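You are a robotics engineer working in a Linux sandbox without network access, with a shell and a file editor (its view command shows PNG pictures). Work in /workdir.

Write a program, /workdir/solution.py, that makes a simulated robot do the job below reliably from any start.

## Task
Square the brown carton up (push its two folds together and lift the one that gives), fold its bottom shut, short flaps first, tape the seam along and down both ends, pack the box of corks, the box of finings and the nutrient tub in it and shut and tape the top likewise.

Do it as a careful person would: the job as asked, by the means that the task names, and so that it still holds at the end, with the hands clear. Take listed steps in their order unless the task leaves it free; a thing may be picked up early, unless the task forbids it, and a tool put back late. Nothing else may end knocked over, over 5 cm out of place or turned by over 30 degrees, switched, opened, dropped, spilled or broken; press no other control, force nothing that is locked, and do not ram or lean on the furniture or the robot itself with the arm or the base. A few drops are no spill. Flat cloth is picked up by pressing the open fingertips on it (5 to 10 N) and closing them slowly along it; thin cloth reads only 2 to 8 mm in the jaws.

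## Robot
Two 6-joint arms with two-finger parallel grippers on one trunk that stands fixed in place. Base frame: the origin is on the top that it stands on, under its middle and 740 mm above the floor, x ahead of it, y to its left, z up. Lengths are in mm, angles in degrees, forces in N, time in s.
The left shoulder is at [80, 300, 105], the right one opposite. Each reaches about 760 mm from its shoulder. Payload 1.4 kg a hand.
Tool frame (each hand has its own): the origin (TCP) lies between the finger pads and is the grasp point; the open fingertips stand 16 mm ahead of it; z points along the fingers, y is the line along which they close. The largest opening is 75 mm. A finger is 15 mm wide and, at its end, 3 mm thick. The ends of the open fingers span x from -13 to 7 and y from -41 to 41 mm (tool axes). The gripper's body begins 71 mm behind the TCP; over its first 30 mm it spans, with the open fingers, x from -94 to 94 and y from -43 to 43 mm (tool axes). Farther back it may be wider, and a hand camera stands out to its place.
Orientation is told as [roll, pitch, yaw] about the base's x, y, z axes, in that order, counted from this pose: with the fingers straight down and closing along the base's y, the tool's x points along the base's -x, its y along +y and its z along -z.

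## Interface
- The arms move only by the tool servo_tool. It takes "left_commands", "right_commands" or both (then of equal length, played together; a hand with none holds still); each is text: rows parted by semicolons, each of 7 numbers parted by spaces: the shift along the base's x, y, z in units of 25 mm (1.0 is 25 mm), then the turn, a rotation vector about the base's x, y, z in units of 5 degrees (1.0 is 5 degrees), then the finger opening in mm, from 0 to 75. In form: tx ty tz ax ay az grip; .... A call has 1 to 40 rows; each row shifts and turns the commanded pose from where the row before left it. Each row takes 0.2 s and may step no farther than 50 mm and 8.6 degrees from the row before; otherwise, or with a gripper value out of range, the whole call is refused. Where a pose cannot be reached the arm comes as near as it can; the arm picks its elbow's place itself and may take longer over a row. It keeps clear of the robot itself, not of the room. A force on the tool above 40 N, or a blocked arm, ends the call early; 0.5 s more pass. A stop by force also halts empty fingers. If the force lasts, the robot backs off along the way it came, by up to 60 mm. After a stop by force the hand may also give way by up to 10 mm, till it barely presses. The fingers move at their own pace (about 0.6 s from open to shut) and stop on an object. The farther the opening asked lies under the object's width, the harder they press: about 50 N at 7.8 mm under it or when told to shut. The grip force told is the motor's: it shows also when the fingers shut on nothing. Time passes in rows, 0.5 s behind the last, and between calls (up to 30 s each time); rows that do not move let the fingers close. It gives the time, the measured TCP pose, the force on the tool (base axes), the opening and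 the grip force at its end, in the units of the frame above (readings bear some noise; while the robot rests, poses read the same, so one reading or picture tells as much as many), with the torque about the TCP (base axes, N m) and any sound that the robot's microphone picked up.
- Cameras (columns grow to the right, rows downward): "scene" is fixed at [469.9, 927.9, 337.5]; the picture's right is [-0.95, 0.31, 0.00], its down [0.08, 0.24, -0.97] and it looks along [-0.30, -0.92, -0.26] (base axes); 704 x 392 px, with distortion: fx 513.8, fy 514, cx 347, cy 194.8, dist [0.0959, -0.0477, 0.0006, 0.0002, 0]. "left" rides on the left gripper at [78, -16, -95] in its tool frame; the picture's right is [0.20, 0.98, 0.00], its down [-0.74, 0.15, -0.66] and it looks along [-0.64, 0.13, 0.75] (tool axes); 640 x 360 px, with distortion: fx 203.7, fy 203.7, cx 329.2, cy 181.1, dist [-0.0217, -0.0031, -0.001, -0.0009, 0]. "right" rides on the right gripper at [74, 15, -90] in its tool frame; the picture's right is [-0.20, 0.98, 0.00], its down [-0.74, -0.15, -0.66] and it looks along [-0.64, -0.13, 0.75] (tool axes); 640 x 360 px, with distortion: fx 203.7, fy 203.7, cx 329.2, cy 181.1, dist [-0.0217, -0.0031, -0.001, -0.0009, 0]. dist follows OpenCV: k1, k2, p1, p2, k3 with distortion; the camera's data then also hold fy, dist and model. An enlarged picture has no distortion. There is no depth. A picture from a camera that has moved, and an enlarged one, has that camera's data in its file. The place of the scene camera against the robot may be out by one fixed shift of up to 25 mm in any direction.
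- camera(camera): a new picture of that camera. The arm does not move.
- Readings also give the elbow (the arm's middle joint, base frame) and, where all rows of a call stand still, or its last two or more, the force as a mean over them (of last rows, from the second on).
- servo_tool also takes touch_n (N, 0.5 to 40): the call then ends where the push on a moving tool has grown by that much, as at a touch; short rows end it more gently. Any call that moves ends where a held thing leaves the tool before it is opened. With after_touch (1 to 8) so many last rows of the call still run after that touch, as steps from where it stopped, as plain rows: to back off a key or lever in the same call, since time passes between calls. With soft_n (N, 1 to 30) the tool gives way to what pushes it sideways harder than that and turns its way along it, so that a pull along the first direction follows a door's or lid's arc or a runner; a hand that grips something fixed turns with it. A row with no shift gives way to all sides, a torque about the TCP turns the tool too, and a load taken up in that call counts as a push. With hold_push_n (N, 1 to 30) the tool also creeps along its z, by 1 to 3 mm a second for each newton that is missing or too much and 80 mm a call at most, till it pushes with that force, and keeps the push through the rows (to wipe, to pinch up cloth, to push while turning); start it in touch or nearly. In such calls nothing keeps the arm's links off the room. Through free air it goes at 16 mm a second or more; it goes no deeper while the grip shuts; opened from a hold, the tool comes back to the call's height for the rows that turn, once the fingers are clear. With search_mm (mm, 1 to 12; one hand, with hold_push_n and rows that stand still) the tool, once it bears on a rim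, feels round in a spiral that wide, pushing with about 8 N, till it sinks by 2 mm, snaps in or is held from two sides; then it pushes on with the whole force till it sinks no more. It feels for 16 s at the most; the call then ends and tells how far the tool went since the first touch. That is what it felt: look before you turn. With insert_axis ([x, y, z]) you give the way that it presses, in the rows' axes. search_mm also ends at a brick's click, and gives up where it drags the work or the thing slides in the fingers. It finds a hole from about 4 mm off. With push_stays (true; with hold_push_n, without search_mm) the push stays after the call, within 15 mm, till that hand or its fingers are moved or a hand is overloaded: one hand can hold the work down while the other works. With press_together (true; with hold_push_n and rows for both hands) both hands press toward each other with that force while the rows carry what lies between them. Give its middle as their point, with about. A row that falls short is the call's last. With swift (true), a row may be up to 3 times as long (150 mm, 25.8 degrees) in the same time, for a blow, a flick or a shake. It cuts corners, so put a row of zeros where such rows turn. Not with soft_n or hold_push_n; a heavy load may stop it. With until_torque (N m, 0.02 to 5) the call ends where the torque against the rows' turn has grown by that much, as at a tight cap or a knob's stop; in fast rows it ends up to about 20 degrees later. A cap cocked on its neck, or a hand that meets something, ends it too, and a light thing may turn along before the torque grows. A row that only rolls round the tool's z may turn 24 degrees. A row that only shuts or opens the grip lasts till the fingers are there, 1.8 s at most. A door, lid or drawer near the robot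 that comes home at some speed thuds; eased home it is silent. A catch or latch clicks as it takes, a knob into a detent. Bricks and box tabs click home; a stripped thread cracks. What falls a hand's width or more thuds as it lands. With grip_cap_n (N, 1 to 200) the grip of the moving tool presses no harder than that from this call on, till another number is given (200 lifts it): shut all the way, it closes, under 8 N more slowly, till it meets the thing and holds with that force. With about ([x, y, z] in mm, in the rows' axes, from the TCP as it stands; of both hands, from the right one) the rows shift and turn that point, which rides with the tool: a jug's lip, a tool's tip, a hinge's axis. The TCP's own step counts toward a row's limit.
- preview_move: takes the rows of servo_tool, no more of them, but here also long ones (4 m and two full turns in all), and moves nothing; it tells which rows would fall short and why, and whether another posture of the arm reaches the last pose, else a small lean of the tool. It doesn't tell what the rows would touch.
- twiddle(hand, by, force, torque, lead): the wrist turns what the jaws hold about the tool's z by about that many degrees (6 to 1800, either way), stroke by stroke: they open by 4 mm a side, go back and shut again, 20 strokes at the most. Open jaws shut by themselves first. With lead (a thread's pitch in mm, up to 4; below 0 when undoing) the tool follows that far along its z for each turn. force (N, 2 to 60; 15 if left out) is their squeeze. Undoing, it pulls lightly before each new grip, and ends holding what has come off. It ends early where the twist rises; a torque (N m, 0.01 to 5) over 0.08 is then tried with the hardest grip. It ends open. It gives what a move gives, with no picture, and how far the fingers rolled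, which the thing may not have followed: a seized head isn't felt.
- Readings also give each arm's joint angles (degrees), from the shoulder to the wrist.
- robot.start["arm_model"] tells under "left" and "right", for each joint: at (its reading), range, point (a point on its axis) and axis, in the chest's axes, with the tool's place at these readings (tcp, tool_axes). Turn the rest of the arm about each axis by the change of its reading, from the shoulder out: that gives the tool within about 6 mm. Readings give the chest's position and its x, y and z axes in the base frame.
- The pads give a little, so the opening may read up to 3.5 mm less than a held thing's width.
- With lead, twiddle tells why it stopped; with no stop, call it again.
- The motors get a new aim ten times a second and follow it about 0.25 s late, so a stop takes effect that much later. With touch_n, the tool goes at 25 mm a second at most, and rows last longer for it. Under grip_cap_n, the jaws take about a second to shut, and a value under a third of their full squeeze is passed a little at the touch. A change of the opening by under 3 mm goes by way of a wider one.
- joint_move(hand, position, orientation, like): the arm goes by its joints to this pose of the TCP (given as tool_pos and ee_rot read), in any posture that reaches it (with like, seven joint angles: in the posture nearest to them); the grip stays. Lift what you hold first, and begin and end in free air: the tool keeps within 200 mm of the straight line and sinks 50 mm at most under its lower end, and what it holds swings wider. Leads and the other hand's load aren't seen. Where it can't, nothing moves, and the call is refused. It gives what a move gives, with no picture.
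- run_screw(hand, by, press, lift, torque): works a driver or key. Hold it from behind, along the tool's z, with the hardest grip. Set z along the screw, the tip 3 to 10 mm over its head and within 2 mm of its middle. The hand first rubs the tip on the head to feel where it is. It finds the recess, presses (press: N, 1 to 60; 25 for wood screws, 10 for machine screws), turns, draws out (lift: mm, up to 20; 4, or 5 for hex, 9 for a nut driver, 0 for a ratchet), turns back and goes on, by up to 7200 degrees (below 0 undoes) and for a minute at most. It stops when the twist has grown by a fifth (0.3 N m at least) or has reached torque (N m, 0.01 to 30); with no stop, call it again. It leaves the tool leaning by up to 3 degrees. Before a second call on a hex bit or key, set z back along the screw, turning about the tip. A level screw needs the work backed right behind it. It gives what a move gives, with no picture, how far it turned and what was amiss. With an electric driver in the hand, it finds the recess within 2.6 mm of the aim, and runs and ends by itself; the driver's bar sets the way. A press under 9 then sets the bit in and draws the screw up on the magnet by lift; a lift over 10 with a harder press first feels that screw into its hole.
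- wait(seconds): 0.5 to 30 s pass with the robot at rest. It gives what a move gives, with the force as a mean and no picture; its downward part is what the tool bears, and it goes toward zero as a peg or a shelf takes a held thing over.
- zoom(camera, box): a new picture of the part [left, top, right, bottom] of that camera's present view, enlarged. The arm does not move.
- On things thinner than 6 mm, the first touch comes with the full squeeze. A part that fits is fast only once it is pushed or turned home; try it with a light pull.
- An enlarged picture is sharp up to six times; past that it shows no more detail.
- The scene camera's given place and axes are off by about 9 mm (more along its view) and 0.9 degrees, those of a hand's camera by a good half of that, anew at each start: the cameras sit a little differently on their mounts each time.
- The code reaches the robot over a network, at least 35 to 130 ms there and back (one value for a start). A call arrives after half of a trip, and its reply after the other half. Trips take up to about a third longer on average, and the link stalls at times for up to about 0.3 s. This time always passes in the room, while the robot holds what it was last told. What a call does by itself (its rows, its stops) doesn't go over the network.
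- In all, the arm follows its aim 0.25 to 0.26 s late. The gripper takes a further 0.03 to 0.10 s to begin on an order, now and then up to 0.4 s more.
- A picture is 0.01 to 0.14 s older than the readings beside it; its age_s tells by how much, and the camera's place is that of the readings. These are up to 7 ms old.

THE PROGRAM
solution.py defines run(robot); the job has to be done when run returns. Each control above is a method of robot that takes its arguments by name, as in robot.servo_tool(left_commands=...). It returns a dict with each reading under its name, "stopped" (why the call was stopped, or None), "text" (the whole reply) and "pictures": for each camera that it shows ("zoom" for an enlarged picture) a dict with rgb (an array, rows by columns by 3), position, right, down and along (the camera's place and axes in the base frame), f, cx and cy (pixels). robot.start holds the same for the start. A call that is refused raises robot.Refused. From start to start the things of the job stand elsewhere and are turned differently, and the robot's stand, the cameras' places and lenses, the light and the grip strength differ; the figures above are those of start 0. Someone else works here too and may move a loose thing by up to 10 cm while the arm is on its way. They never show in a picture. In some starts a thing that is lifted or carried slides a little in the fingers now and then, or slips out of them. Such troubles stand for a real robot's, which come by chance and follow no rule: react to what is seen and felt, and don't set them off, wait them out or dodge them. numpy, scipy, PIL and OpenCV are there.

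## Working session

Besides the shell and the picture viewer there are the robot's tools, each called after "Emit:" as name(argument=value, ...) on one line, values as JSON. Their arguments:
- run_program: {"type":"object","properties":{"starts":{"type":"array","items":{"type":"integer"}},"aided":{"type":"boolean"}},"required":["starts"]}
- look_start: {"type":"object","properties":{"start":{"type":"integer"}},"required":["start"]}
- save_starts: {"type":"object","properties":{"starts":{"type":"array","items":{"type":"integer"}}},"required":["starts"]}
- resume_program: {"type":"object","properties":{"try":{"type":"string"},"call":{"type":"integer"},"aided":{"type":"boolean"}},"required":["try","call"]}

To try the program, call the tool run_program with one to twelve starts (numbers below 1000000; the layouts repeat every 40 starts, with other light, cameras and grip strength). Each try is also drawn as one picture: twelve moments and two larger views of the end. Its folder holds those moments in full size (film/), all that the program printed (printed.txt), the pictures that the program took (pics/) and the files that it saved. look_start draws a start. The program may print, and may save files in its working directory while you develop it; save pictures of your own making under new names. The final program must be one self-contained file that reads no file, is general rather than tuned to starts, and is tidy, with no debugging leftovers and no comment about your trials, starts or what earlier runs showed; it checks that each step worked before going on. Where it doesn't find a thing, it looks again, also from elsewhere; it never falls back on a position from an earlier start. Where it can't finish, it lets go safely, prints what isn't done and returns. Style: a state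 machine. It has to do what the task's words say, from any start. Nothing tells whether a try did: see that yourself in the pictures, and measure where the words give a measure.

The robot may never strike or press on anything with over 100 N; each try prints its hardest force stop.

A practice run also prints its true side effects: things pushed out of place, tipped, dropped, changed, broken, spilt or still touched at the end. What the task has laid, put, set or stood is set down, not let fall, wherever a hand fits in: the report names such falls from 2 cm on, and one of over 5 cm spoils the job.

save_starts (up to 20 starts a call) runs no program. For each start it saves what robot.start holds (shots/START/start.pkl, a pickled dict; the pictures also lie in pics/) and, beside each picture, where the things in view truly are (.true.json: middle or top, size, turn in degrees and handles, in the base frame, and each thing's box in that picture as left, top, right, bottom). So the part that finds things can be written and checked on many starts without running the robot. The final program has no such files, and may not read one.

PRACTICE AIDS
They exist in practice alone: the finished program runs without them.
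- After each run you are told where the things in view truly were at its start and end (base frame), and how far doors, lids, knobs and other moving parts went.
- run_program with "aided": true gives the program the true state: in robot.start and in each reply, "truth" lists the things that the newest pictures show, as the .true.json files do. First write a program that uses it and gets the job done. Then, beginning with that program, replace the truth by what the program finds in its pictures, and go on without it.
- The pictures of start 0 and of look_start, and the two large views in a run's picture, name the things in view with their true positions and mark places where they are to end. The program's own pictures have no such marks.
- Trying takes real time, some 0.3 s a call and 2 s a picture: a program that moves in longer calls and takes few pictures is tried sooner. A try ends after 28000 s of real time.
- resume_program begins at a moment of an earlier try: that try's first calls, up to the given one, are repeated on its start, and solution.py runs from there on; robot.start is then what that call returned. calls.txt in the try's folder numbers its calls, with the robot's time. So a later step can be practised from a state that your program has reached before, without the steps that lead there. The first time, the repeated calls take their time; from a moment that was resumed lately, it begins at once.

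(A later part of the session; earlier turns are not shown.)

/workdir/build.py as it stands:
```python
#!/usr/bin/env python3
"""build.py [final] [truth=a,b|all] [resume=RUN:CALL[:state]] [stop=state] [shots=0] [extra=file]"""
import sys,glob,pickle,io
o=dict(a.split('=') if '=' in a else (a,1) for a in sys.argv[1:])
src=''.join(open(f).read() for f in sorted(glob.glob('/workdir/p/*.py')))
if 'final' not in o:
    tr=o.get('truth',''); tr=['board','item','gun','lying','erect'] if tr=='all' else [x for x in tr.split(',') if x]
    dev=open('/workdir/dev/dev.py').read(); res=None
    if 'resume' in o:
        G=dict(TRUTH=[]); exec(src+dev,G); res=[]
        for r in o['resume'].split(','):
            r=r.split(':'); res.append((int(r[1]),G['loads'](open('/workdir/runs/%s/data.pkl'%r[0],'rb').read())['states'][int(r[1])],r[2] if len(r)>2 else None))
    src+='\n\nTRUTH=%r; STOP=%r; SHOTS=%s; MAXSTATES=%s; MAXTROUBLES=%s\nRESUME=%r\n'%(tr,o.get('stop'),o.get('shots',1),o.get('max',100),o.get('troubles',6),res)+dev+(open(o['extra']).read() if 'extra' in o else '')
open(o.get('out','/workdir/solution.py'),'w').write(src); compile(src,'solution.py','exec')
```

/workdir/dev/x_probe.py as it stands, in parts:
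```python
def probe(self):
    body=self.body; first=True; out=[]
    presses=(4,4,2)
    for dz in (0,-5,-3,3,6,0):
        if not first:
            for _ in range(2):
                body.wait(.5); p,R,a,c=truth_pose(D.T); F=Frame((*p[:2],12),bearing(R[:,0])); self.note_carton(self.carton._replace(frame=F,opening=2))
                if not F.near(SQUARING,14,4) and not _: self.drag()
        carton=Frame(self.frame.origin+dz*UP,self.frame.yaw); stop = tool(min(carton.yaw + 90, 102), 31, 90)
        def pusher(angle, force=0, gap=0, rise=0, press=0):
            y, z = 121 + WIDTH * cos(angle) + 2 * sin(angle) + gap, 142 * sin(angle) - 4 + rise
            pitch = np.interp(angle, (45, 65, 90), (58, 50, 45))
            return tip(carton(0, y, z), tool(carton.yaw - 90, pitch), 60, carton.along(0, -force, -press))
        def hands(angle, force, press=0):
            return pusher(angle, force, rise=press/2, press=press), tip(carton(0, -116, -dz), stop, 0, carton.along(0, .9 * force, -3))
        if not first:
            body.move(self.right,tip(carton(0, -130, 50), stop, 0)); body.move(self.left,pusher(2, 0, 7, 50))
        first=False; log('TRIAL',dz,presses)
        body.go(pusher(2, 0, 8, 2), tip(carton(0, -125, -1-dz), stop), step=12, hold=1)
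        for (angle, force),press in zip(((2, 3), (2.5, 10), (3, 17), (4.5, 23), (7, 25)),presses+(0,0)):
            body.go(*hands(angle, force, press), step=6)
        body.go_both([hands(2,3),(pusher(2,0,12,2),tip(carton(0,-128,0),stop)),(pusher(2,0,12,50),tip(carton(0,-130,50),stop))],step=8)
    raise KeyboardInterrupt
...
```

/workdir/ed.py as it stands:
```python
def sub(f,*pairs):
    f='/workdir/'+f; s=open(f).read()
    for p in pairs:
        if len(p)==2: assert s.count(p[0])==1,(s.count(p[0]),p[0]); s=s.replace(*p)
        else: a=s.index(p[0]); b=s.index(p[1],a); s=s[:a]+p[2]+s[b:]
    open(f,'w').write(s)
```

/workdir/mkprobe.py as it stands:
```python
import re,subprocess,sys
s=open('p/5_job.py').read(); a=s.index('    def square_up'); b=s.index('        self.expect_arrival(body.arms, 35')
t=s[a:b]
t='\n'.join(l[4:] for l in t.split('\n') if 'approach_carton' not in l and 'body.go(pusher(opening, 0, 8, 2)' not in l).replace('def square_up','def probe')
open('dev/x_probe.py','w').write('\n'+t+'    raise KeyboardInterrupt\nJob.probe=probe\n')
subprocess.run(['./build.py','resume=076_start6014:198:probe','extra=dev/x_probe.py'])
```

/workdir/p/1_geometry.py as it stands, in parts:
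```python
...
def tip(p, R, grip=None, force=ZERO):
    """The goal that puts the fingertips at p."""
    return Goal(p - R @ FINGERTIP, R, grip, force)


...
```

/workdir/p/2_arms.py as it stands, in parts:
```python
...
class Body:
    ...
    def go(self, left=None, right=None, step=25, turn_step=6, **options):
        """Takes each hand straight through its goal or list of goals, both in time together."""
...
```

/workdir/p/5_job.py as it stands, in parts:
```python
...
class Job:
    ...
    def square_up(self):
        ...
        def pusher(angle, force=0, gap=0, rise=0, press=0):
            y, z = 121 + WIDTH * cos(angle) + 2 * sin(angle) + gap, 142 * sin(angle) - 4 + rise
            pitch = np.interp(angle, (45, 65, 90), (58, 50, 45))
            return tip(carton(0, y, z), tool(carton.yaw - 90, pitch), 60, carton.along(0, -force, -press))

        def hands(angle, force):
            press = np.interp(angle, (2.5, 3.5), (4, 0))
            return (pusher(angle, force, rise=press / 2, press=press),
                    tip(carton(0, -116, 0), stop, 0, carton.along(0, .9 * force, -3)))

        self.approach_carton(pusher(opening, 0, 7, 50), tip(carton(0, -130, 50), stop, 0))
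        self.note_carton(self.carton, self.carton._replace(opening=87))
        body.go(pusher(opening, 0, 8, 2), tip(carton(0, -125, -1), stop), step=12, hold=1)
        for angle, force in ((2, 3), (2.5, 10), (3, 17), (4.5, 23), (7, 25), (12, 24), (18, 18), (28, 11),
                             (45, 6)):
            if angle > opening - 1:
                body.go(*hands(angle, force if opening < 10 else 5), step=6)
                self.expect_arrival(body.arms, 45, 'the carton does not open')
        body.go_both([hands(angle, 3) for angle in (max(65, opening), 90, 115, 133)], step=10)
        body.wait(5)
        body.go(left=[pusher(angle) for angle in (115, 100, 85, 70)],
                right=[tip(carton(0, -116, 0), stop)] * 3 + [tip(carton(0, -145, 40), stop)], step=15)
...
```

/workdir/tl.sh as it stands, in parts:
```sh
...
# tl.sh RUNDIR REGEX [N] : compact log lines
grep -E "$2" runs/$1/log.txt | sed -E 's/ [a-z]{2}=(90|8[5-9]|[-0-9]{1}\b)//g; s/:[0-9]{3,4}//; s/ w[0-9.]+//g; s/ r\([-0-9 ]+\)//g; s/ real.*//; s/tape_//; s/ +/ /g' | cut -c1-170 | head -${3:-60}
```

```bash
cd /workdir; python3 - <<'E'
from ed import sub
sub('p/5_job.py',('''            press = np.interp(angle, (2.5, 3.5), (4, 0))
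            return (pusher(angle, force, rise=press / 2, press=press),
''','''            return (pusher(angle, force, press=np.interp(angle, (2.5, 3.5), (4, 0))),
'''),('''        body.go(pusher(opening, 0, 8, 2), tip(carton(0, -125, -1), stop), step=12, hold=1)
''','''        body.go(pusher(opening, 0, 8, 10), tip(carton(0, -125, -1), stop), step=12)
        body.go(left=pusher(opening, 0, 8, 3, press=4 if opening < 10 else 0), step=1)
'''))
sub('dev/x_probe.py',("(0,-5,-3,3,6,0)","(0,-6,-3,3,6)"),
 ("pusher(angle, force, rise=press/2, press=press)","pusher(angle, force, press=press)"),("pusher(2, 0, 8, 2), tip(carton(0, -125, -1-dz), stop), step=12, hold=1)","pusher(2, 0, 8, 10), tip(carton(0, -125, -1-dz), stop), step=12); body.go(left=pusher(2,0,8,3,4),step=1)"))
E
./build.py resume=076_start6014:198:probe extra=dev/x_probe.py
```

```text
(no output)
```

Emit:
resume_program(try="075_start6014", call=195, aided=true)

```text
start 6014: the program ran to its end; ended at 441 s after 56 calls; force stops 0; side effects: none; picture: runs/083_start6014/film.png
truly, at the start (base frame, mm): box of corks middle [239.0, -222.0, 37.0], turned 116.0 degrees; brown carton inside top [348.0, 111.0, 91.0], turned -173.0 degrees; box of finings middle [517.0, -118.0, 28.0], turned 90.0 degrees; nutrient tub middle [343.0, -174.0, 44.0], turned -165.0 degrees; brown carton left bottom flap middle [377.0, 156.0, 20.0], turned to 0.0 degrees (shut 90.0, open 0.0); brown carton front bottom flap middle [342.0, 155.0, 14.0], turned to 0.0 degrees (shut 90.0, open 0.0); packing board middle [323.0, 162.0, 6.0], turned 91.0 degrees; red tape gun middle [312.0, 475.0, 41.0], turned -174.0 degrees; brown carton left wall middle [388.0, 71.0, 20.0], turned to 2.0 degrees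 (shut 90.0, open 0.0); brown carton back bottom flap middle [193.0, 135.0, 23.0], turned to 0.0 degrees (shut 90.0, open 0.0); brown carton front top flap middle [365.0, -21.0, 14.0], turned to 0.0 degrees (shut 90.0, open 0.0); brown carton left top flap middle [399.0, -13.0, 20.0], turned to 0.0 degrees (shut 90.0, open 0.0); brown carton right bottom flap middle [159.0, 127.0, 16.0], turned to -0.0 degrees (shut 90.0, open 0.0); brown carton back top flap middle [216.0, -41.0, 23.0], turned to 0.0 degrees (shut 90.0, open 0.0); brown carton back wall middle [205.0, 47.0, 23.0], turned to 178.0 degrees (shut 90.0, open 0.0)
truly, at the end (base frame, mm): brown carton middle [344.0, -30.0, 14.0], turned 113.0 degrees; box of corks middle [248.0, -320.0, 25.0], turned -179.0 degrees; brown carton inside top [385.0, -13.0, 91.0], turned 113.0 degrees; box of finings middle [356.0, -320.0, 28.0], turned -179.0 degrees; nutrient tub middle [443.0, -323.0, 32.0], turned -165.0 degrees; brown carton left wall middle [357.0, -63.0, 20.0], turned to 2.0 degrees (shut 90.0, open 0.0); brown carton right wall middle [272.0, 141.0, 16.0], turned to 2.0 degrees (shut 90.0, open 0.0); packing board middle [323.0, 162.0, 6.0], turned 91.0 degrees; brown carton left top flap middle [279.0, -95.0, 20.0], turned to 0.0 degrees (shut 90.0, open 0.0); brown carton left bottom flap middle [436.0, -30.0, 20.0], turned to 0.0 degrees (shut 90.0, open 0.0); brown carton right top flap middle [194.0, 108.0, 16.0], turned to -0.0 degrees (shut 90.0, open 0.0); brown carton right bottom flap middle [351.0, 173.0, 16.0], turned to -0.1 degrees (shut 90.0, open 0.0); brown carton back wall middle [286.0, 108.0, 23.0], turned to 178.0 degrees (shut 90.0, open 0.0); brown carton front top flap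 middle [262.0, -65.0, 14.0], turned to 0.4 degrees (shut 90.0, open 0.0); brown carton back top flap middle [204.0, 74.0, 23.0], turned to 0.4 degrees (shut 90.0, open 0.0); brown carton back bottom flap middle [368.0, 142.0, 23.0], turned to 0.5 degrees (shut 90.0, open 0.0)
truly, parts that move: brown carton left bottom flap turns from 90 (shut) to 0 (open) degrees: 0 at the start, 0 to 0 on the way, 0 at the end; brown carton front bottom flap turns from 90 (shut) to 0 (open) degrees: 0 at the start, 0 to 0.1 on the way, 0.1 at the end; brown carton left wall turns from 90 (shut) to 0 (open) degrees: 2 at the start, 2 to 10.1 on the way, 2 at the end; brown carton back bottom flap turns from 90 (shut) to 0 (open) degrees: 0 at the start, 0 to 0.5 on the way, 0.5 at the end; brown carton front top flap turns from 90 (shut) to 0 (open) degrees: 0 at the start, 0 to 0.4 on the way, 0.4 at the end; brown carton left top flap turns from 90 (shut) to 0 (open) degrees: 0 at the start, 0 to 0.4 on the way, 0 at the end; brown carton right bottom flap turns from 90 (shut) to 0 (open) degrees: -0 at the start, -0.1 to -0 on the way, -0.1 at the end; brown carton back top flap turns from 90 (shut) to 0 (open) degrees: 0 at the start, 0 to 0.5 on the way, 0.4 at the end
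STOPPED at probe
```

```bash
cd /workdir; ./build.py final; grep -v "drag\|#" runs/083_start6014/log.txt | grep "TRIAL\|F(\|PRINT\|>>" | sed -E 's/probe:[0-9]+//; s/ w[0-9.]+//; s/R\(.*\|/|/; s/ r\([^)]*\)//; s/ +/ /g; s/C\(.*//' | cut -c1-110
```

```text
TRIAL 0 (4, 4, 2)
 200 L(222 224 17) e(-5 1 -1) F(0 0 -4) f(-1 -2 6) | lw=2 
 201 L(226 217 15) e(-4 2 0) F(1 -3 -4) f(-3 3 4) | lw=2 
 202 L(236 211 18) e(6 -4 2) F(4 -9 -4) f(-2 7 0) | lw=2 
 203 L(238 209 20) e(8 -6 2) F(7 -15 -2) f(-6 13 -4) | lw=2 
 204 L(240 208 27) e(10 -7 6) F(10 -21 0) f(-8 20 -2) | lw=4 
 205 L(241 207 36) e(10 -8 8) F(11 -23 0) f(-9 22 0) | lw=8 
TRIAL -6 (4, 4, 2)
 212 L(228 221 16) e(0 -1 4) F(0 0 -4) f(-1 3 13) | lw=2 
 213 L(229 216 15) e(-2 1 6) F(1 -3 -4) f(-4 8 16) | lw=2 
 214 L(235 212 17) e(4 -4 6) F(4 -9 -4) f(-5 8 8) | lw=2 
 215 L(237 210 18) e(6 -5 6) F(7 -15 -2) f(-9 15 0) | lw=2 
 216 L(239 209 21) e(8 -6 5) F(10 -21 0) f(-8 19 -3) | lw=2 
 217 L(241 208 28) e(9 -6 6) F(10 -23 0) f(-9 21 -2) | lw=5 
TRIAL -3 (4, 4, 2)
 224 L(227 224 16) e(-2 1 1) F(0 0 -4) f(-2 1 9) | lw=2 
 225 L(229 219 15) e(-3 3 3) F(1 -3 -4) f(-3 4 7) | lw=2 
 226 L(236 212 17) e(4 -4 4) F(4 -9 -4) f(-5 10 6) | lw=2 
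 227 L(237 210 18) e(5 -5 4) F(7 -15 -2) f(-5 13 -2) | lw=2 
 228 L(239 209 24) e(7 -6 5) F(9 -21 0) f(-7 20 -4) | lw=3 
 229 L(240 208 30) e(8 -7 5) F(10 -23 0) f(-9 22 -2) | lw=5 
TRIAL 3 (4, 4, 2)
 236 L(224 226 17) e(-7 0 -4) F(0 0 -4) f(-1 0 4) | lw=2 
 237 L(232 220 17) e(-2 2 -2) F(1 -3 -4) f(-2 4 8) | lw=2 
 238 L(237 213 18) e(3 -5 -1) F(4 -9 -4) f(-3 8 -1) | lw=2 
 239 L(240 212 23) e(6 -6 2) F(7 -16 -2) f(-5 12 -3) | lw=3 
 240 L(242 211 30) e(8 -7 5) F(9 -21 0) f(-9 18 -2) | lw=5 
 241 L(243 210 41) e(9 -8 10) F(10 -23 0) f(-8 18 -2) | lw=9 
TRIAL 6 (4, 4, 2)
 248 L(225 228 21) e(-7 1 -4) F(0 0 -4) f(0 0 2) | lw=2 
 249 L(234 214 20) e(-1 -6 -1) F(1 -3 -4) f(-1 2 2) | lw=2 
 250 L(238 213 21) e(2 -7 -1) F(4 -9 -4) f(-3 7 -1) | lw=2 
 251 L(239 213 25) e(3 -7 1) F(7 -16 -2) f(-6 11 -3) | lw=2 
 252 L(243 211 34) e(7 -9 6) F(9 -21 0) f(-8 15 -2) | lw=7 
 253 L(245 210 41) e(9 -9 7) F(10 -23 0) f(-8 20 -1) | lw=10 
PRINT! STOPPED at probe
```

```bash
cd /workdir; ./build.py final; cp solution.py final_c.py.txt; diff final_b.py.txt solution.py; awk 'length>120' solution.py | wc -l
```

```text
1838c1838,1839
<         body.go(pusher(opening, 0, 8, 3, 4 * (opening < 10)), tip(carton(0, -125, -1), stop), step=12, hold=1)
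---
>         body.go(pusher(opening, 0, 8, 10), tip(carton(0, -125, -1), stop), step=12)
>         body.go(left=pusher(opening, 0, 8, 3, press=4 if opening < 10 else 0), step=1)
0
```

Emit:
run_program(starts=[8004,8006,8011,8018,8019,8020,8021,8022,8023,8024,8035,8038])

```text
start 8004: the program ran to its end; ended at 1257 s after 611 calls; force stops 0; side effects: none; picture: runs/084_start8004/film.png
truly, at the start (base frame, mm): brown carton middle [351.0, 89.0, 14.0], turned 88.0 degrees; box of corks middle [195.0, -210.0, 37.0], turned -132.0 degrees; brown carton inside top [396.0, 87.0, 91.0], turned 88.0 degrees; box of finings middle [321.0, -211.0, 40.0], turned -127.0 degrees; nutrient tub middle [272.0, -82.0, 44.0], turned 13.0 degrees; brown carton right wall middle [359.0, 274.0, 16.0], turned to 2.0 degrees (shut 90.0, open 0.0); brown carton right bottom flap middle [444.0, 270.0, 16.0], turned to -0.0 degrees (shut 90.0, open 0.0); brown carton back wall middle [357.0, 239.0, 23.0], turned to 178.0 degrees (shut 90.0, open 0.0); brown carton back bottom flap middle [446.0, 235.0, 23.0], turned to 0.0 degrees (shut 90.0, open 0.0); brown carton right top flap middle [274.0, 278.0, 16.0], turned to -0.0 degrees (shut 90.0, open 0.0); brown carton back top flap middle [269.0, 243.0, 23.0], turned to 0.0 degrees (shut 90.0, open 0.0); packing board middle [334.0, 165.0, 6.0], turned 88.0 degrees; red tape gun middle [344.0, 478.0, 41.0], turned -177.0 degrees; brown carton front bottom flap middle [440.0, 85.0, 14.0], turned to 0.0 degrees (shut 90.0, open 0.0); brown carton left wall middle [350.0, 54.0, 20.0], turned to 2.0 degrees (shut 90.0, open 0.0); brown carton front top flap middle [262.0, 93.0, 14.0], turned to 0.0 degrees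 (shut 90.0, open 0.0)
truly, at the end (base frame, mm): brown carton middle [301.0, 130.0, 64.0], turned 10.0 degrees; red tape gun middle [341.0, 478.0, 41.0], turned -177.0 degrees; brown carton front top flap middle [307.0, 93.0, 115.0], turned to 90.1 degrees (shut 90.0, open 0.0); packing board middle [334.0, 165.0, 6.0], turned 88.0 degrees; brown carton right top flap middle [390.0, 66.0, 111.0], turned to 90.0 degrees (shut 90.0, open 0.0); brown carton left top flap middle [244.0, 44.0, 111.0], turned to 90.0 degrees (shut 90.0, open 0.0); brown carton front bottom flap middle [307.0, 93.0, 14.0], turned to 90.0 degrees (shut 90.0, open 0.0); brown carton right wall middle [427.0, 74.0, 64.0], turned to 87.5 degrees (shut 90.0, open 0.0); brown carton back top flap middle [326.0, 18.0, 115.0], turned to 90.3 degrees (shut 90.0, open 0.0); brown carton left wall middle [207.0, 36.0, 64.0], turned to 87.5 degrees (shut 90.0, open 0.0); brown carton back wall middle [333.0, -20.0, 64.0], turned to 92.5 degrees (shut 90.0, open 0.0)
truly, parts that move: brown carton right wall turns from 90 (shut) to 0 (open) degrees: 2 at the start, 2 to 135 on the way, 87.5 at the end; brown carton right bottom flap turns from 90 (shut) to 0 (open) degrees: -0 at the start, -0 to 148.1 on the way, 89.7 at the end; brown carton back wall turns from 90 (shut) to 0 (open) degrees: 178 at the start, 45 to 178 on the way, 92.5 at the end; brown carton back bottom flap turns from 90 (shut) to 0 (open) degrees: 0 at the start, -1 to 90.3 on the way, 90 at the end; brown carton right top flap turns from 90 (shut) to 0 (open) degrees: -0 at the start, -0 to 149.5 on the way, 90 at the end; brown carton back top flap turns from 90 (shut) to 0 (open) degrees: 0 at the start, -0.5 to 90.3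 on the way, 90.3 at the end; brown carton front bottom flap turns from 90 (shut) to 0 (open) degrees: 0 at the start, 0 to 90.3 on the way, 90 at the end; brown carton left wall turns from 90 (shut) to 0 (open) degrees: 2 at the start, 2 to 135 on the way, 87.5 at the end
The job is done.

start 8006: the program ran to its end; ended at 1317 s after 633 calls; force stops 0; side effects: none; picture: runs/084_start8006/film.png
truly, at the start (base frame, mm): box of corks middle [189.0, -83.0, 37.0], turned -74.0 degrees; brown carton inside top [280.0, 111.0, 91.0], turned 69.0 degrees; box of finings middle [452.0, 32.0, 40.0], turned 44.0 degrees; nutrient tub middle [403.0, -114.0, 44.0], turned -30.0 degrees; brown carton back bottom flap middle [374.0, 235.0, 23.0], turned to 0.0 degrees (shut 90.0, open 0.0); brown carton back wall middle [291.0, 267.0, 23.0], turned to 178.0 degrees (shut 90.0, open 0.0); packing board middle [330.0, 205.0, 6.0], turned 88.0 degrees; brown carton back top flap middle [208.0, 298.0, 23.0], turned to 0.0 degrees (shut 90.0, open 0.0); brown carton front bottom flap middle [321.0, 95.0, 14.0], turned to 0.0 degrees (shut 90.0, open 0.0); red tape gun middle [336.0, 518.0, 41.0], turned -177.0 degrees; brown carton left bottom flap middle [305.0, 64.0, 20.0], turned to 0.0 degrees (shut 90.0, open 0.0); brown carton left wall middle [225.0, 94.0, 20.0], turned to 2.0 degrees (shut 90.0, open 0.0); brown carton front top flap middle [155.0, 158.0, 14.0], turned to 0.0 degrees (shut 90.0, open 0.0); brown carton left top flap middle [146.0, 124.0, 20.0], turned to 0.0 degrees (shut 90.0, open 0.0)
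truly, at the end (base frame, mm): brown carton middle [301.0, 127.0, 64.0], turned 11.0 degrees; packing board middle [330.0, 205.0, 6.0], turned 88.0 degrees; brown carton front top flap middle [309.0, 89.0, 115.0], turned to 90.1 degrees (shut 90.0, open 0.0); red tape gun middle [336.0, 519.0, 41.0], turned -176.0 degrees; brown carton right top flap middle [392.0, 64.0, 107.0], turned to 95.8 degrees (shut 90.0, open 0.0); brown carton left top flap middle [246.0, 39.0, 111.0], turned to 90.0 degrees (shut 90.0, open 0.0); brown carton right wall middle [429.0, 73.0, 64.0], turned to 87.4 degrees (shut 90.0, open 0.0); brown carton back top flap middle [330.0, 14.0, 115.0], turned to 90.3 degrees (shut 90.0, open 0.0); brown carton back wall middle [337.0, -23.0, 64.0], turned to 92.6 degrees (shut 90.0, open 0.0); brown carton left wall middle [209.0, 31.0, 64.0], turned to 87.4 degrees (shut 90.0, open 0.0); brown carton back bottom flap middle [330.0, 14.0, 14.0], turned to 90.0 degrees (shut 90.0, open 0.0)
truly, parts that move: brown carton back bottom flap turns from 90 (shut) to 0 (open) degrees: 0 at the start, -1 to 90.3 on the way, 90 at the end; brown carton back wall turns from 90 (shut) to 0 (open) degrees: 178 at the start, 45 to 178 on the way, 92.6 at the end; brown carton back top flap turns from 90 (shut) to 0 (open) degrees: 0 at the start, -0.7 to 90.3 on the way, 90.3 at the end; brown carton front bottom flap turns from 90 (shut) to 0 (open) degrees: 0 at the start, -0.1 to 90.3 on the way, 90 at the end; brown carton left bottom flap turns from 90 (shut) to 0 (open) degrees: 0 at the start, 0 to 148.1 on the way, 89.7 at the end; brown carton left wall turns from 90 (shut) to 0 (open) degrees: 2 at the start, 2 to 135 on the way, 87.4 at the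 end; brown carton front top flap turns from 90 (shut) to 0 (open) degrees: 0 at the start, -0.3 to 90.9 on the way, 90.1 at the end; brown carton left top flap turns from 90 (shut) to 0 (open) degrees: 0 at the start, -1.4 to 117.3 on the way, 90 at the end
The job is done.

start 8011: the program ran to its end; ended at 1382 s after 664 calls; force stops 0; side effects: none; picture: runs/084_start8011/film.png
truly, at the start (base frame, mm): brown carton middle [348.0, -25.0, 14.0], turned 89.0 degrees; box of corks middle [232.0, -215.0, 37.0], turned -86.0 degrees; brown carton inside top [392.0, -26.0, 91.0], turned 89.0 degrees; box of finings middle [322.0, -229.0, 40.0], turned 103.0 degrees; nutrient tub middle [421.0, -181.0, 44.0], turned -148.0 degrees; red tape gun middle [329.0, 363.0, 41.0], turned -176.0 degrees; brown carton right bottom flap middle [435.0, 159.0, 16.0], turned to -0.0 degrees (shut 90.0, open 0.0); brown carton right wall middle [350.0, 160.0, 16.0], turned to 2.0 degrees (shut 90.0, open 0.0); brown carton back wall middle [350.0, 125.0, 23.0], turned to 178.0 degrees (shut 90.0, open 0.0); brown carton back bottom flap middle [438.0, 124.0, 23.0], turned to 0.0 degrees (shut 90.0, open 0.0); brown carton back top flap middle [261.0, 126.0, 23.0], turned to 0.0 degrees (shut 90.0, open 0.0); brown carton left bottom flap middle [432.0, -61.0, 20.0], turned to 0.0 degrees (shut 90.0, open 0.0); brown carton left wall middle [347.0, -60.0, 20.0], turned to 2.0 degrees (shut 90.0, open 0.0); packing board middle [329.0, 50.0, 6.0], turned 89.0 degrees; brown carton left top flap middle [262.0, -59.0, 20.0], turned to 0.0 degrees (shut 90.0, open 0.0); brown carton front bottom flap middle [436.0, -26.0, 14.0], turned to 0.0 degrees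 (shut 90.0, open 0.0)
truly, at the end (base frame, mm): brown carton middle [300.0, 123.0, 64.0], turned 12.0 degrees; red tape gun middle [329.0, 363.0, 41.0], turned -176.0 degrees; brown carton front top flap middle [308.0, 86.0, 115.0], turned to 90.2 degrees (shut 90.0, open 0.0); brown carton right top flap middle [390.0, 62.0, 111.0], turned to 90.0 degrees (shut 90.0, open 0.0); brown carton left top flap middle [245.0, 34.0, 111.0], turned to 90.0 degrees (shut 90.0, open 0.0); brown carton front bottom flap middle [308.0, 86.0, 14.0], turned to 90.0 degrees (shut 90.0, open 0.0); brown carton right wall middle [427.0, 71.0, 64.0], turned to 88.1 degrees (shut 90.0, open 0.0); brown carton back top flap middle [328.0, 11.0, 115.0], turned to 90.3 degrees (shut 90.0, open 0.0); brown carton back wall middle [336.0, -27.0, 64.0], turned to 91.9 degrees (shut 90.0, open 0.0); brown carton left wall middle [208.0, 25.0, 64.0], turned to 88.1 degrees (shut 90.0, open 0.0); packing board middle [328.0, 50.0, 6.0], turned 89.0 degrees
truly, parts that move: brown carton right bottom flap turns from 90 (shut) to 0 (open) degrees: -0 at the start, -0 to 148.4 on the way, 89.7 at the end; brown carton right wall turns from 90 (shut) to 0 (open) degrees: 2 at the start, 2 to 135 on the way, 88.1 at the end; brown carton back wall turns from 90 (shut) to 0 (open) degrees: 178 at the start, 45 to 178 on the way, 91.9 at the end; brown carton back bottom flap turns from 90 (shut) to 0 (open) degrees: 0 at the start, -1.6 to 90.4 on the way, 90 at the end; brown carton back top flap turns from 90 (shut) to 0 (open) degrees: 0 at the start, -1 to 90.3 on the way, 90.3 at the end; brown carton left bottom flap turns from 90 (shut) to 0 (open) degrees: 0 at the start, 0 to 148.3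 on the way, 89.7 at the end; brown carton left wall turns from 90 (shut) to 0 (open) degrees: 2 at the start, 2 to 135 on the way, 88.1 at the end; brown carton left top flap turns from 90 (shut) to 0 (open) degrees: 0 at the start, -1.4 to 116.3 on the way, 90 at the end
The job is done.

start 8018: the program ran to its end; ended at 2218 s after 1124 calls; force stops 0; side effects: none; picture: runs/084_start8018/film.png
truly, at the start (base frame, mm): brown carton middle [350.0, 131.0, 14.0], turned 92.0 degrees; box of corks middle [177.0, -52.0, 37.0], turned 1.0 degrees; brown carton inside top [395.0, 133.0, 91.0], turned 92.0 degrees; box of finings middle [459.0, -10.0, 40.0], turned 175.0 degrees; nutrient tub middle [486.0, -93.0, 44.0], turned 147.0 degrees; brown carton back bottom flap middle [432.0, 285.0, 23.0], turned to 0.0 degrees (shut 90.0, open 0.0); brown carton right bottom flap middle [427.0, 319.0, 16.0], turned to -0.0 degrees (shut 90.0, open 0.0); brown carton back wall middle [343.0, 281.0, 23.0], turned to 178.0 degrees (shut 90.0, open 0.0); brown carton right wall middle [342.0, 316.0, 16.0], turned to 2.0 degrees (shut 90.0, open 0.0); packing board middle [327.0, 205.0, 6.0], turned 92.0 degrees; brown carton back top flap middle [255.0, 277.0, 23.0], turned to 0.0 degrees (shut 90.0, open 0.0); brown carton right top flap middle [257.0, 312.0, 16.0], turned to -0.0 degrees (shut 90.0, open 0.0); brown carton front bottom flap middle [439.0, 135.0, 14.0], turned to 0.0 degrees (shut 90.0, open 0.0); brown carton left bottom flap middle [436.0, 100.0, 20.0], turned to 0.0 degrees (shut 90.0, open 0.0); brown carton left wall middle [352.0, 96.0, 20.0], turned to 2.0 degrees (shut 90.0, open 0.0); red tape gun middle [310.0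, 517.0, 41.0], turned -173.0 degrees
truly, at the end (base frame, mm): brown carton middle [305.0, 121.0, 64.0], turned 10.0 degrees; brown carton inside top [319.0, 45.0, 20.0], turned 10.0 degrees; box of finings middle [370.0, -324.0, 28.0], turned -179.0 degrees; brown carton front top flap middle [306.0, 120.0, 153.0], turned to 0.6 degrees (shut 90.0, open 0.0); packing board middle [327.0, 205.0, 6.0], turned 92.0 degrees; red tape gun middle [309.0, 518.0, 41.0], turned -172.0 degrees; brown carton right top flap middle [432.0, 66.0, 149.0], turned to 0.0 degrees (shut 90.0, open 0.0); brown carton back top flap middle [338.0, -29.0, 153.0], turned to 0.5 degrees (shut 90.0, open 0.0); brown carton left top flap middle [212.0, 26.0, 149.0], turned to 0.0 degrees (shut 90.0, open 0.0); brown carton front bottom flap middle [312.0, 83.0, 14.0], turned to 90.2 degrees (shut 90.0, open 0.0); brown carton right wall middle [432.0, 66.0, 64.0], turned to 87.8 degrees (shut 90.0, open 0.0); brown carton back wall middle [338.0, -29.0, 64.0], turned to 92.2 degrees (shut 90.0, open 0.0); brown carton left wall middle [212.0, 26.0, 64.0], turned to 87.8 degrees (shut 90.0, open 0.0); brown carton back bottom flap middle [332.0, 8.0, 14.0], turned to 90.2 degrees (shut 90.0, open 0.0)
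truly, parts that move: brown carton back bottom flap turns from 90 (shut) to 0 (open) degrees: 0 at the start, -1.3 to 90.3 on the way, 90.2 at the end; brown carton right bottom flap turns from 90 (shut) to 0 (open) degrees: -0 at the start, -0 to 148.6 on the way, 89.9 at the end; brown carton back wall turns from 90 (shut) to 0 (open) degrees: 178 at the start, 45 to 178 on the way, 92.2 at the end; brown carton right wall turns from 90 (shut) to 0 (open) degrees: 2 at the start, 2 to 135 on the way, 87.8 at the end; brown carton back top flap turns from 90 (shut) to 0 (open) degrees: 0 at the start, 0 to 1.8 on the way, 0.5 at the end; brown carton right top flap turns from 90 (shut) to 0 (open) degrees: -0 at the start, -0 to -0 on the way, 0 at the end; brown carton front bottom flap turns from 90 (shut) to 0 (open) degrees: 0 at the start, -0.1 to 90.4 on the way, 90.2 at the end; brown carton left bottom flap turns from 90 (shut) to 0 (open) degrees: 0 at the start, 0 to 148.5 on the way, 89.9 at the end
pack: the box of corks does not seem to be where it was
make_room: the box of corks is out of reach
make_room: the box of corks is out of reach
make_room: the box of corks is out of reach
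make_room: the box of corks is out of reach
make_room: the box of corks is out of reach
make_room: the box of corks is out of reach
make_room: the box of corks is out of reach
make_room: the box of corks is out of reach
make_room: the box of corks is out of reach
make_room: the box of corks is out of reach
make_room: the box of corks is out of reach
make_room: the box of corks is out of reach
make_room: the box of corks is out of reach
make_room: the box of corks is out of reach
Not done: packing the box of corks, packing the box of finings, folding the top shut, taping the top, putting the tape gun back

start 8019: the program ran to its end; ended at 1307 s after 618 calls; force stops 0; side effects: none; picture: runs/084_start8019/film.png
truly, at the start (base frame, mm): box of corks middle [380.0, -130.0, 37.0], turned 83.0 degrees; brown carton inside top [397.0, 194.0, 91.0], turned 91.0 degrees; nutrient tub middle [352.0, 27.0, 44.0], turned 7.0 degrees; brown carton back bottom flap middle [438.0, 345.0, 23.0], turned to 0.0 degrees (shut 90.0, open 0.0); brown carton back wall middle [349.0, 342.0, 23.0], turned to 178.0 degrees (shut 90.0, open 0.0); packing board middle [331.0, 267.0, 6.0], turned 91.0 degrees; brown carton right bottom flap middle [433.0, 380.0, 16.0], turned to -0.0 degrees (shut 90.0, open 0.0); brown carton right wall middle [348.0, 378.0, 16.0], turned to 2.0 degrees (shut 90.0, open 0.0); brown carton front bottom flap middle [441.0, 195.0, 14.0], turned to 0.0 degrees (shut 90.0, open 0.0); brown carton left bottom flap middle [438.0, 160.0, 20.0], turned to 0.0 degrees (shut 90.0, open 0.0); brown carton left wall middle [354.0, 157.0, 20.0], turned to 2.0 degrees (shut 90.0, open 0.0); brown carton back top flap middle [260.0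, 340.0, 23.0], turned to 0.0 degrees (shut 90.0, open 0.0); brown carton right top flap middle [263.0, 375.0, 16.0], turned to -0.0 degrees (shut 90.0, open 0.0); brown carton front top flap middle [264.0, 190.0, 14.0], turned to 0.0 degrees (shut 90.0, open 0.0); brown carton left top flap middle [269.0, 155.0, 20.0], turned to 0.0 degrees (shut 90.0, open 0.0); red tape gun middle [319.0, 580.0, 41.0], turned -174.0 degrees
truly, at the end (base frame, mm): brown carton middle [298.0, 129.0, 64.0], turned 11.0 degrees; packing board middle [330.0, 267.0, 6.0], turned 91.0 degrees; brown carton front top flap middle [305.0, 92.0, 115.0], turned to 90.2 degrees (shut 90.0, open 0.0); brown carton right top flap middle [388.0, 67.0, 110.0], turned to 91.5 degrees (shut 90.0, open 0.0); brown carton front bottom flap middle [305.0, 92.0, 14.0], turned to 90.0 degrees (shut 90.0, open 0.0); red tape gun middle [316.0, 582.0, 41.0], turned -174.0 degrees; brown carton right wall middle [425.0, 75.0, 64.0], turned to 87.6 degrees (shut 90.0, open 0.0); brown carton back top flap middle [326.0, 17.0, 115.0], turned to 90.3 degrees (shut 90.0, open 0.0); brown carton back wall middle [333.0, -21.0, 64.0], turned to 92.4 degrees (shut 90.0, open 0.0)
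truly, parts that move: brown carton back bottom flap turns from 90 (shut) to 0 (open) degrees: 0 at the start, -1.4 to 90.3 on the way, 90 at the end; brown carton back wall turns from 90 (shut) to 0 (open) degrees: 178 at the start, 45 to 178 on the way, 92.4 at the end; brown carton right bottom flap turns from 90 (shut) to 0 (open) degrees: -0 at the start, -0 to 148.2 on the way, 89.7 at the end; brown carton right wall turns from 90 (shut) to 0 (open) degrees: 2 at the start, 2 to 135 on the way, 87.6 at the end; brown carton front bottom flap turns from 90 (shut) to 0 (open) degrees: 0 at the start, 0 to 90.4 on the way, 90 at the end; brown carton left bottom flap turns from 90 (shut) to 0 (open) degrees: 0 at the start, 0 to 147.9 on the way, 89.7 at the end; brown carton left wall turns from 90 (shut) to 0 (open) degrees: 2 at the start, 2 to 135 on the way, 87.6 at the end; brown carton back top flap turns from 90 (shut) to 0 (open) degrees: 0 at the start, -0.7 to 90.3 on the way, 90.3 at the end
The job is done.

start 8020: the program ran to its end; ended at 1349 s after 651 calls; force stops 0; side effects: none; picture: runs/084_start8020/film.png
truly, at the start (base frame, mm): brown carton middle [358.0, 138.0, 14.0], turned 90.0 degrees; brown carton inside top [403.0, 138.0, 91.0], turned 90.0 degrees; box of finings middle [367.0, -122.0, 40.0], turned -139.0 degrees; nutrient tub middle [476.0, -125.0, 44.0], turned -170.0 degrees; brown carton back wall middle [357.0, 288.0, 23.0], turned to 178.0 degrees (shut 90.0, open 0.0); brown carton back bottom flap middle [446.0, 288.0, 23.0], turned to 0.0 degrees (shut 90.0, open 0.0); brown carton right bottom flap middle [442.0, 323.0, 16.0], turned to -0.0 degrees (shut 90.0, open 0.0); packing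 board middle [338.0, 213.0, 6.0], turned 90.0 degrees; brown carton back top flap middle [269.0, 288.0, 23.0], turned to 0.0 degrees (shut 90.0, open 0.0); brown carton front bottom flap middle [447.0, 138.0, 14.0], turned to 0.0 degrees (shut 90.0, open 0.0); brown carton left wall middle [358.0, 103.0, 20.0], turned to 2.0 degrees (shut 90.0, open 0.0); brown carton left bottom flap middle [443.0, 103.0, 20.0], turned to 0.0 degrees (shut 90.0, open 0.0); brown carton front top flap middle [269.0, 138.0, 14.0], turned to 0.0 degrees (shut 90.0, open 0.0); brown carton left top flap middle [273.0, 103.0, 20.0], turned to 0.0 degrees (shut 90.0, open 0.0); red tape gun middle [333.0, 526.0, 41.0], turned -175.0 degrees
truly, at the end (base frame, mm): brown carton middle [304.0, 125.0, 64.0], turned 10.0 degrees; packing board middle [337.0, 213.0, 6.0], turned 90.0 degrees; brown carton front top flap middle [311.0, 88.0, 115.0], turned to 90.2 degrees (shut 90.0, open 0.0); red tape gun middle [333.0, 530.0, 41.0], turned -174.0 degrees; brown carton right top flap middle [393.0, 62.0, 110.0], turned to 91.9 degrees (shut 90.0, open 0.0); brown carton front bottom flap middle [311.0, 88.0, 14.0], turned to 90.0 degrees (shut 90.0, open 0.0); brown carton right wall middle [430.0, 70.0, 64.0], turned to 88.3 degrees (shut 90.0, open 0.0); brown carton back top flap middle [330.0, 12.0, 115.0], turned to 90.3 degrees (shut 90.0, open 0.0); brown carton left wall middle [210.0, 30.0, 64.0], turned to 88.3 degrees (shut 90.0, open 0.0); brown carton back wall middle [336.0, -25.0, 64.0], turned to 91.7 degrees (shut 90.0, open 0.0); brown carton back bottom flap middle [330.0, 12.0, 14.0], turned to 90.0 degrees (shut 90.0, open 0.0)
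truly, parts that move: brown carton back wall turns from 90 (shut) to 0 (open) degrees: 178 at the start, 45 to 178 on the way, 91.7 at the end; brown carton back bottom flap turns from 90 (shut) to 0 (open) degrees: 0 at the start, -1.5 to 90.3 on the way, 90 at the end; brown carton right bottom flap turns from 90 (shut) to 0 (open) degrees: -0 at the start, -0 to 144.1 on the way, 89.7 at the end; brown carton back top flap turns from 90 (shut) to 0 (open) degrees: 0 at the start, -1 to 90.3 on the way, 90.3 at the end; brown carton front bottom flap turns from 90 (shut) to 0 (open) degrees: 0 at the start, -0.4 to 90.4 on the way, 90 at the end; brown carton left wall turns from 90 (shut) to 0 (open) degrees: 2 at the start, 2 to 135 on the way, 88.3 at the end; brown carton left bottom flap turns from 90 (shut) to 0 (open) degrees: 0 at the start, 0 to 148.6 on the way, 89.7 at the end; brown carton front top flap turns from 90 (shut) to 0 (open) degrees: 0 at the start, 0 to 90.5 on the way, 90.2 at the end
The job is done.

start 8021: the program ran to its end; ended at 1651 s after 837 calls; force stops 0; side effects: none; picture: runs/084_start8021/film.png
truly, at the start (base frame, mm): brown carton middle [313.0, 109.0, 14.0], turned 96.0 degrees; box of corks middle [191.0, -104.0, 37.0], turned -84.0 degrees; brown carton inside top [358.0, 114.0, 91.0], turned 96.0 degrees; box of finings middle [382.0, -165.0, 40.0], turned 77.0 degrees; nutrient tub middle [457.0, -58.0, 44.0], turned -86.0 degrees; brown carton back bottom flap middle [387.0, 268.0, 23.0], turned to 0.0 degrees (shut 90.0, open 0.0); brown carton back wall middle [298.0, 259.0, 23.0], turned to 178.0 degrees (shut 90.0, open 0.0); packing board middle [339.0, 186.0, 6.0],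 turned 89.0 degrees; brown carton front bottom flap middle [402.0, 118.0, 14.0], turned to 0.0 degrees (shut 90.0, open 0.0); brown carton back top flap middle [210.0, 250.0, 23.0], turned to 0.0 degrees (shut 90.0, open 0.0); red tape gun middle [339.0, 499.0, 41.0], turned -176.0 degrees; brown carton left bottom flap middle [401.0, 83.0, 20.0], turned to 0.0 degrees (shut 90.0, open 0.0); brown carton left wall middle [317.0, 75.0, 20.0], turned to 2.0 degrees (shut 90.0, open 0.0); brown carton front top flap middle [225.0, 101.0, 14.0], turned to 0.0 degrees (shut 90.0, open 0.0); brown carton left top flap middle [232.0, 66.0, 20.0], turned to 0.0 degrees (shut 90.0, open 0.0)
truly, at the end (base frame, mm): brown carton middle [301.0, 130.0, 64.0], turned 10.0 degrees; red tape gun middle [337.0, 500.0, 41.0], turned -175.0 degrees; brown carton front top flap middle [307.0, 92.0, 115.0], turned to 90.2 degrees (shut 90.0, open 0.0); packing board middle [339.0, 186.0, 6.0], turned 89.0 degrees; brown carton right top flap middle [390.0, 65.0, 110.0], turned to 91.6 degrees (shut 90.0, open 0.0); brown carton left top flap middle [244.0, 43.0, 111.0], turned to 90.0 degrees (shut 90.0, open 0.0); brown carton right wall middle [427.0, 73.0, 64.0], turned to 87.5 degrees (shut 90.0, open 0.0); brown carton back top flap middle [326.0, 17.0, 115.0], turned to 90.3 degrees (shut 90.0, open 0.0); brown carton left wall middle [207.0, 35.0, 64.0], turned to 87.5 degrees (shut 90.0, open 0.0); brown carton back wall middle [333.0, -21.0, 64.0], turned to 92.5 degrees (shut 90.0, open 0.0)
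truly, parts that move: brown carton back bottom flap turns from 90 (shut) to 0 (open) degrees: 0 at the start, -0.7 to 90.3 on the way, 90 at the end; brown carton back wall turns from 90 (shut) to 0 (open) degrees: 178 at the start, 45 to 178 on the way, 92.5 at the end; brown carton front bottom flap turns from 90 (shut) to 0 (open) degrees: 0 at the start, 0 to 90.4 on the way, 90 at the end; brown carton back top flap turns from 90 (shut) to 0 (open) degrees: 0 at the start, -0.6 to 90.3 on the way, 90.3 at the end; brown carton left bottom flap turns from 90 (shut) to 0 (open) degrees: 0 at the start, 0 to 148.2 on the way, 89.7 at the end; brown carton left wall turns from 90 (shut) to 0 (open) degrees: 2 at the start, 2 to 135 on the way, 87.5 at the end; brown carton front top flap turns from 90 (shut) to 0 (open) degrees: 0 at the start, -0.4 to 90.5 on the way, 90.2 at the end; brown carton left top flap turns from 90 (shut) to 0 (open) degrees: 0 at the start, -1.9 to 115.5 on the way, 90 at the end
fold_bottom_longs: the carton does not seem to be where it was
pack: the box of finings does not seem to be where it was
make_room: the fingers do not get round the box of finings
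The job is done.

start 8022: the program ran to its end; ended at 1477 s after 720 calls; force stops 0; side effects: none; picture: runs/084_start8022/film.png
truly, at the start (base frame, mm): box of corks middle [242.0, -93.0, 37.0], turned 157.0 degrees; brown carton inside top [395.0, 172.0, 91.0], turned 88.0 degrees; box of finings middle [323.0, -16.0, 40.0], turned -13.0 degrees; nutrient tub middle [384.0, -88.0, 44.0], turned -88.0 degrees; brown carton back wall middle [356.0, 323.0, 23.0], turned to 178.0 degrees (shut 90.0, open 0.0); brown carton back bottom flap middle [444.0, 320.0, 23.0], turned to 0.0 degrees (shut 90.0, open 0.0); brown carton right bottom flap middle [442.0, 355.0, 16.0], turned to -0.0 degrees (shut 90.0, open 0.0); brown carton right wall middle [357.0, 358.0, 16.0], turned to 2.0 degrees (shut 90.0, open 0.0); packing board middle [333.0, 249.0, 6.0], turned 88.0 degrees; brown carton back top flap middle [267.0, 326.0, 23.0], turned to 0.0 degrees (shut 90.0, open 0.0); brown carton front bottom flap middle [439.0, 170.0, 14.0], turned to 0.0 degrees (shut 90.0, open 0.0); brown carton right top flap middle [272.0, 361.0, 16.0], turned to -0.0 degrees (shut 90.0, open 0.0); brown carton left bottom flap middle [434.0, 135.0, 20.0], turned to 0.0 degrees (shut 90.0, open 0.0); brown carton left wall middle [349.0, 138.0, 20.0], turned to 2.0 degrees (shut 90.0, open 0.0); brown carton left top flap middle [264.0, 141.0, 20.0], turned to 0.0 degrees (shut 90.0, open 0.0); red tape gun middle [340.0, 562.0, 41.0], turned -177.0 degrees
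truly, at the end (base frame, mm): brown carton middle [283.0, 174.0, 64.0], turned 10.0 degrees; brown carton front top flap middle [290.0, 136.0, 115.0], turned to 90.2 degrees (shut 90.0, open 0.0); packing board middle [333.0, 249.0, 6.0], turned 88.0 degrees; brown carton right top flap middle [372.0, 111.0, 111.0], turned to 90.9 degrees (shut 90.0, open 0.0); brown carton front bottom flap middle [290.0, 136.0, 14.0], turned to 90.0 degrees (shut 90.0, open 0.0); brown carton back top flap middle [309.0, 61.0, 115.0], turned to 90.3 degrees (shut 90.0, open 0.0); brown carton right wall middle [410.0, 119.0, 64.0], turned to 87.7 degrees (shut 90.0, open 0.0); red tape gun middle [339.0, 563.0, 41.0], turned -178.0 degrees; brown carton back wall middle [316.0, 24.0, 64.0], turned to 92.3 degrees (shut 90.0, open 0.0)
truly, parts that move: brown carton back wall turns from 90 (shut) to 0 (open) degrees: 178 at the start, 45 to 178 on the way, 92.3 at the end; brown carton back bottom flap turns from 90 (shut) to 0 (open) degrees: 0 at the start, -1.2 to 90.3 on the way, 90 at the end; brown carton right bottom flap turns from 90 (shut) to 0 (open) degrees: -0 at the start, -0 to 148.8 on the way, 89.7 at the end; brown carton right wall turns from 90 (shut) to 0 (open) degrees: 2 at the start, 2 to 135 on the way, 87.7 at the end; brown carton back top flap turns from 90 (shut) to 0 (open) degrees: 0 at the start, -1.2 to 90.3 on the way, 90.3 at the end; brown carton front bottom flap turns from 90 (shut) to 0 (open) degrees: 0 at the start, -0.2 to 90.4 on the way, 90 at the end; brown carton right top flap turns from 90 (shut) to 0 (open) degrees: -0 at the start, -0 to 151.7 on the way, 90.9 at the end; brown carton left bottom flap turns from 90 (shut) to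 0 (open) degrees: 0 at the start, 0 to 148 on the way, 89.7 at the end
pack: the box of finings does not seem to be where it was
hold_shut: the long flaps do not go down
The job is done.

start 8023: the program ran to its end; ended at 1235 s after 608 calls; force stops 0; side effects: none; picture: runs/084_start8023/film.png
truly, at the start (base frame, mm): brown carton middle [336.0, 109.0, 14.0], turned 87.0 degrees; box of corks middle [439.0, -79.0, 37.0], turned 73.0 degrees; brown carton inside top [380.0, 107.0, 91.0], turned 87.0 degrees; box of finings middle [230.0, -95.0, 40.0], turned -54.0 degrees; nutrient tub middle [267.0, -194.0, 44.0], turned -168.0 degrees; brown carton right bottom flap middle [429.0, 290.0, 16.0], turned to -0.0 degrees (shut 90.0, open 0.0); brown carton back bottom flap middle [431.0, 254.0, 23.0], turned to 0.0 degrees (shut 90.0, open 0.0); brown carton right wall middle [344.0, 294.0, 16.0], turned to 2.0 degrees (shut 90.0, open 0.0); brown carton back wall middle [343.0, 258.0, 23.0], turned to 178.0 degrees (shut 90.0, open 0.0); packing board middle [339.0, 203.0, 6.0], turned 88.0 degrees; brown carton right top flap middle [259.0, 297.0, 16.0], turned to -0.0 degrees (shut 90.0, open 0.0); brown carton back top flap middle [254.0, 263.0, 23.0], turned to 0.0 degrees (shut 90.0, open 0.0); brown carton front bottom flap middle [424.0, 105.0, 14.0], turned to 0.0 degrees (shut 90.0, open 0.0); red tape gun middle [346.0, 516.0, 41.0], turned -177.0 degrees; brown carton left bottom flap middle [419.0, 70.0, 20.0], turned to 0.0 degrees (shut 90.0, open 0.0); brown carton left wall middle [334.0, 74.0, 20.0], turned to 2.0 degrees (shut 90.0, open 0.0)
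truly, at the end (base frame, mm): brown carton middle [297.0, 123.0, 64.0], turned 13.0 degrees; packing board middle [339.0, 203.0, 6.0], turned 88.0 degrees; brown carton front top flap middle [305.0, 86.0, 115.0], turned to 90.2 degrees (shut 90.0, open 0.0); red tape gun middle [342.0, 516.0, 41.0], turned -176.0 degrees; brown carton right top flap middle [389.0, 63.0, 111.0], turned to 90.8 degrees (shut 90.0, open 0.0); brown carton left top flap middle [245.0, 34.0, 111.0], turned to 89.9 degrees (shut 90.0, open 0.0); brown carton right wall middle [426.0, 73.0, 64.0], turned to 87.4 degrees (shut 90.0, open 0.0); brown carton back top flap middle [329.0, 12.0, 115.0], turned to 90.3 degrees (shut 90.0, open 0.0); brown carton back wall middle [337.0, -26.0, 64.0], turned to 92.6 degrees (shut 90.0, open 0.0); brown carton left wall middle [208.0, 24.0, 64.0], turned to 87.4 degrees (shut 90.0, open 0.0)
truly, parts that move: brown carton right bottom flap turns from 90 (shut) to 0 (open) degrees: -0 at the start, -0 to 149.1 on the way, 89.7 at the end; brown carton back bottom flap turns from 90 (shut) to 0 (open) degrees: 0 at the start, -1 to 90.3 on the way, 90 at the end; brown carton right wall turns from 90 (shut) to 0 (open) degrees: 2 at the start, 2 to 135 on the way, 87.4 at the end; brown carton back wall turns from 90 (shut) to 0 (open) degrees: 178 at the start, 45 to 178 on the way, 92.6 at the end; brown carton right top flap turns from 90 (shut) to 0 (open) degrees: -0 at the start, -0 to 151.2 on the way, 90.8 at the end; brown carton back top flap turns from 90 (shut) to 0 (open) degrees: 0 at the start, -0.8 to 90.3 on the way, 90.3 at the end; brown carton front bottom flap turns from 90 (shut) to 0 (open) degrees: 0 at the start, 0 to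 90.3 on the way, 90 at the end; brown carton left bottom flap turns from 90 (shut) to 0 (open) degrees: 0 at the start, 0 to 148.1 on the way, 89.7 at the end
The job is done.

start 8024: the program ran to its end; ended at 1406 s after 716 calls; force stops 0; side effects: none; picture: runs/084_start8024/film.png
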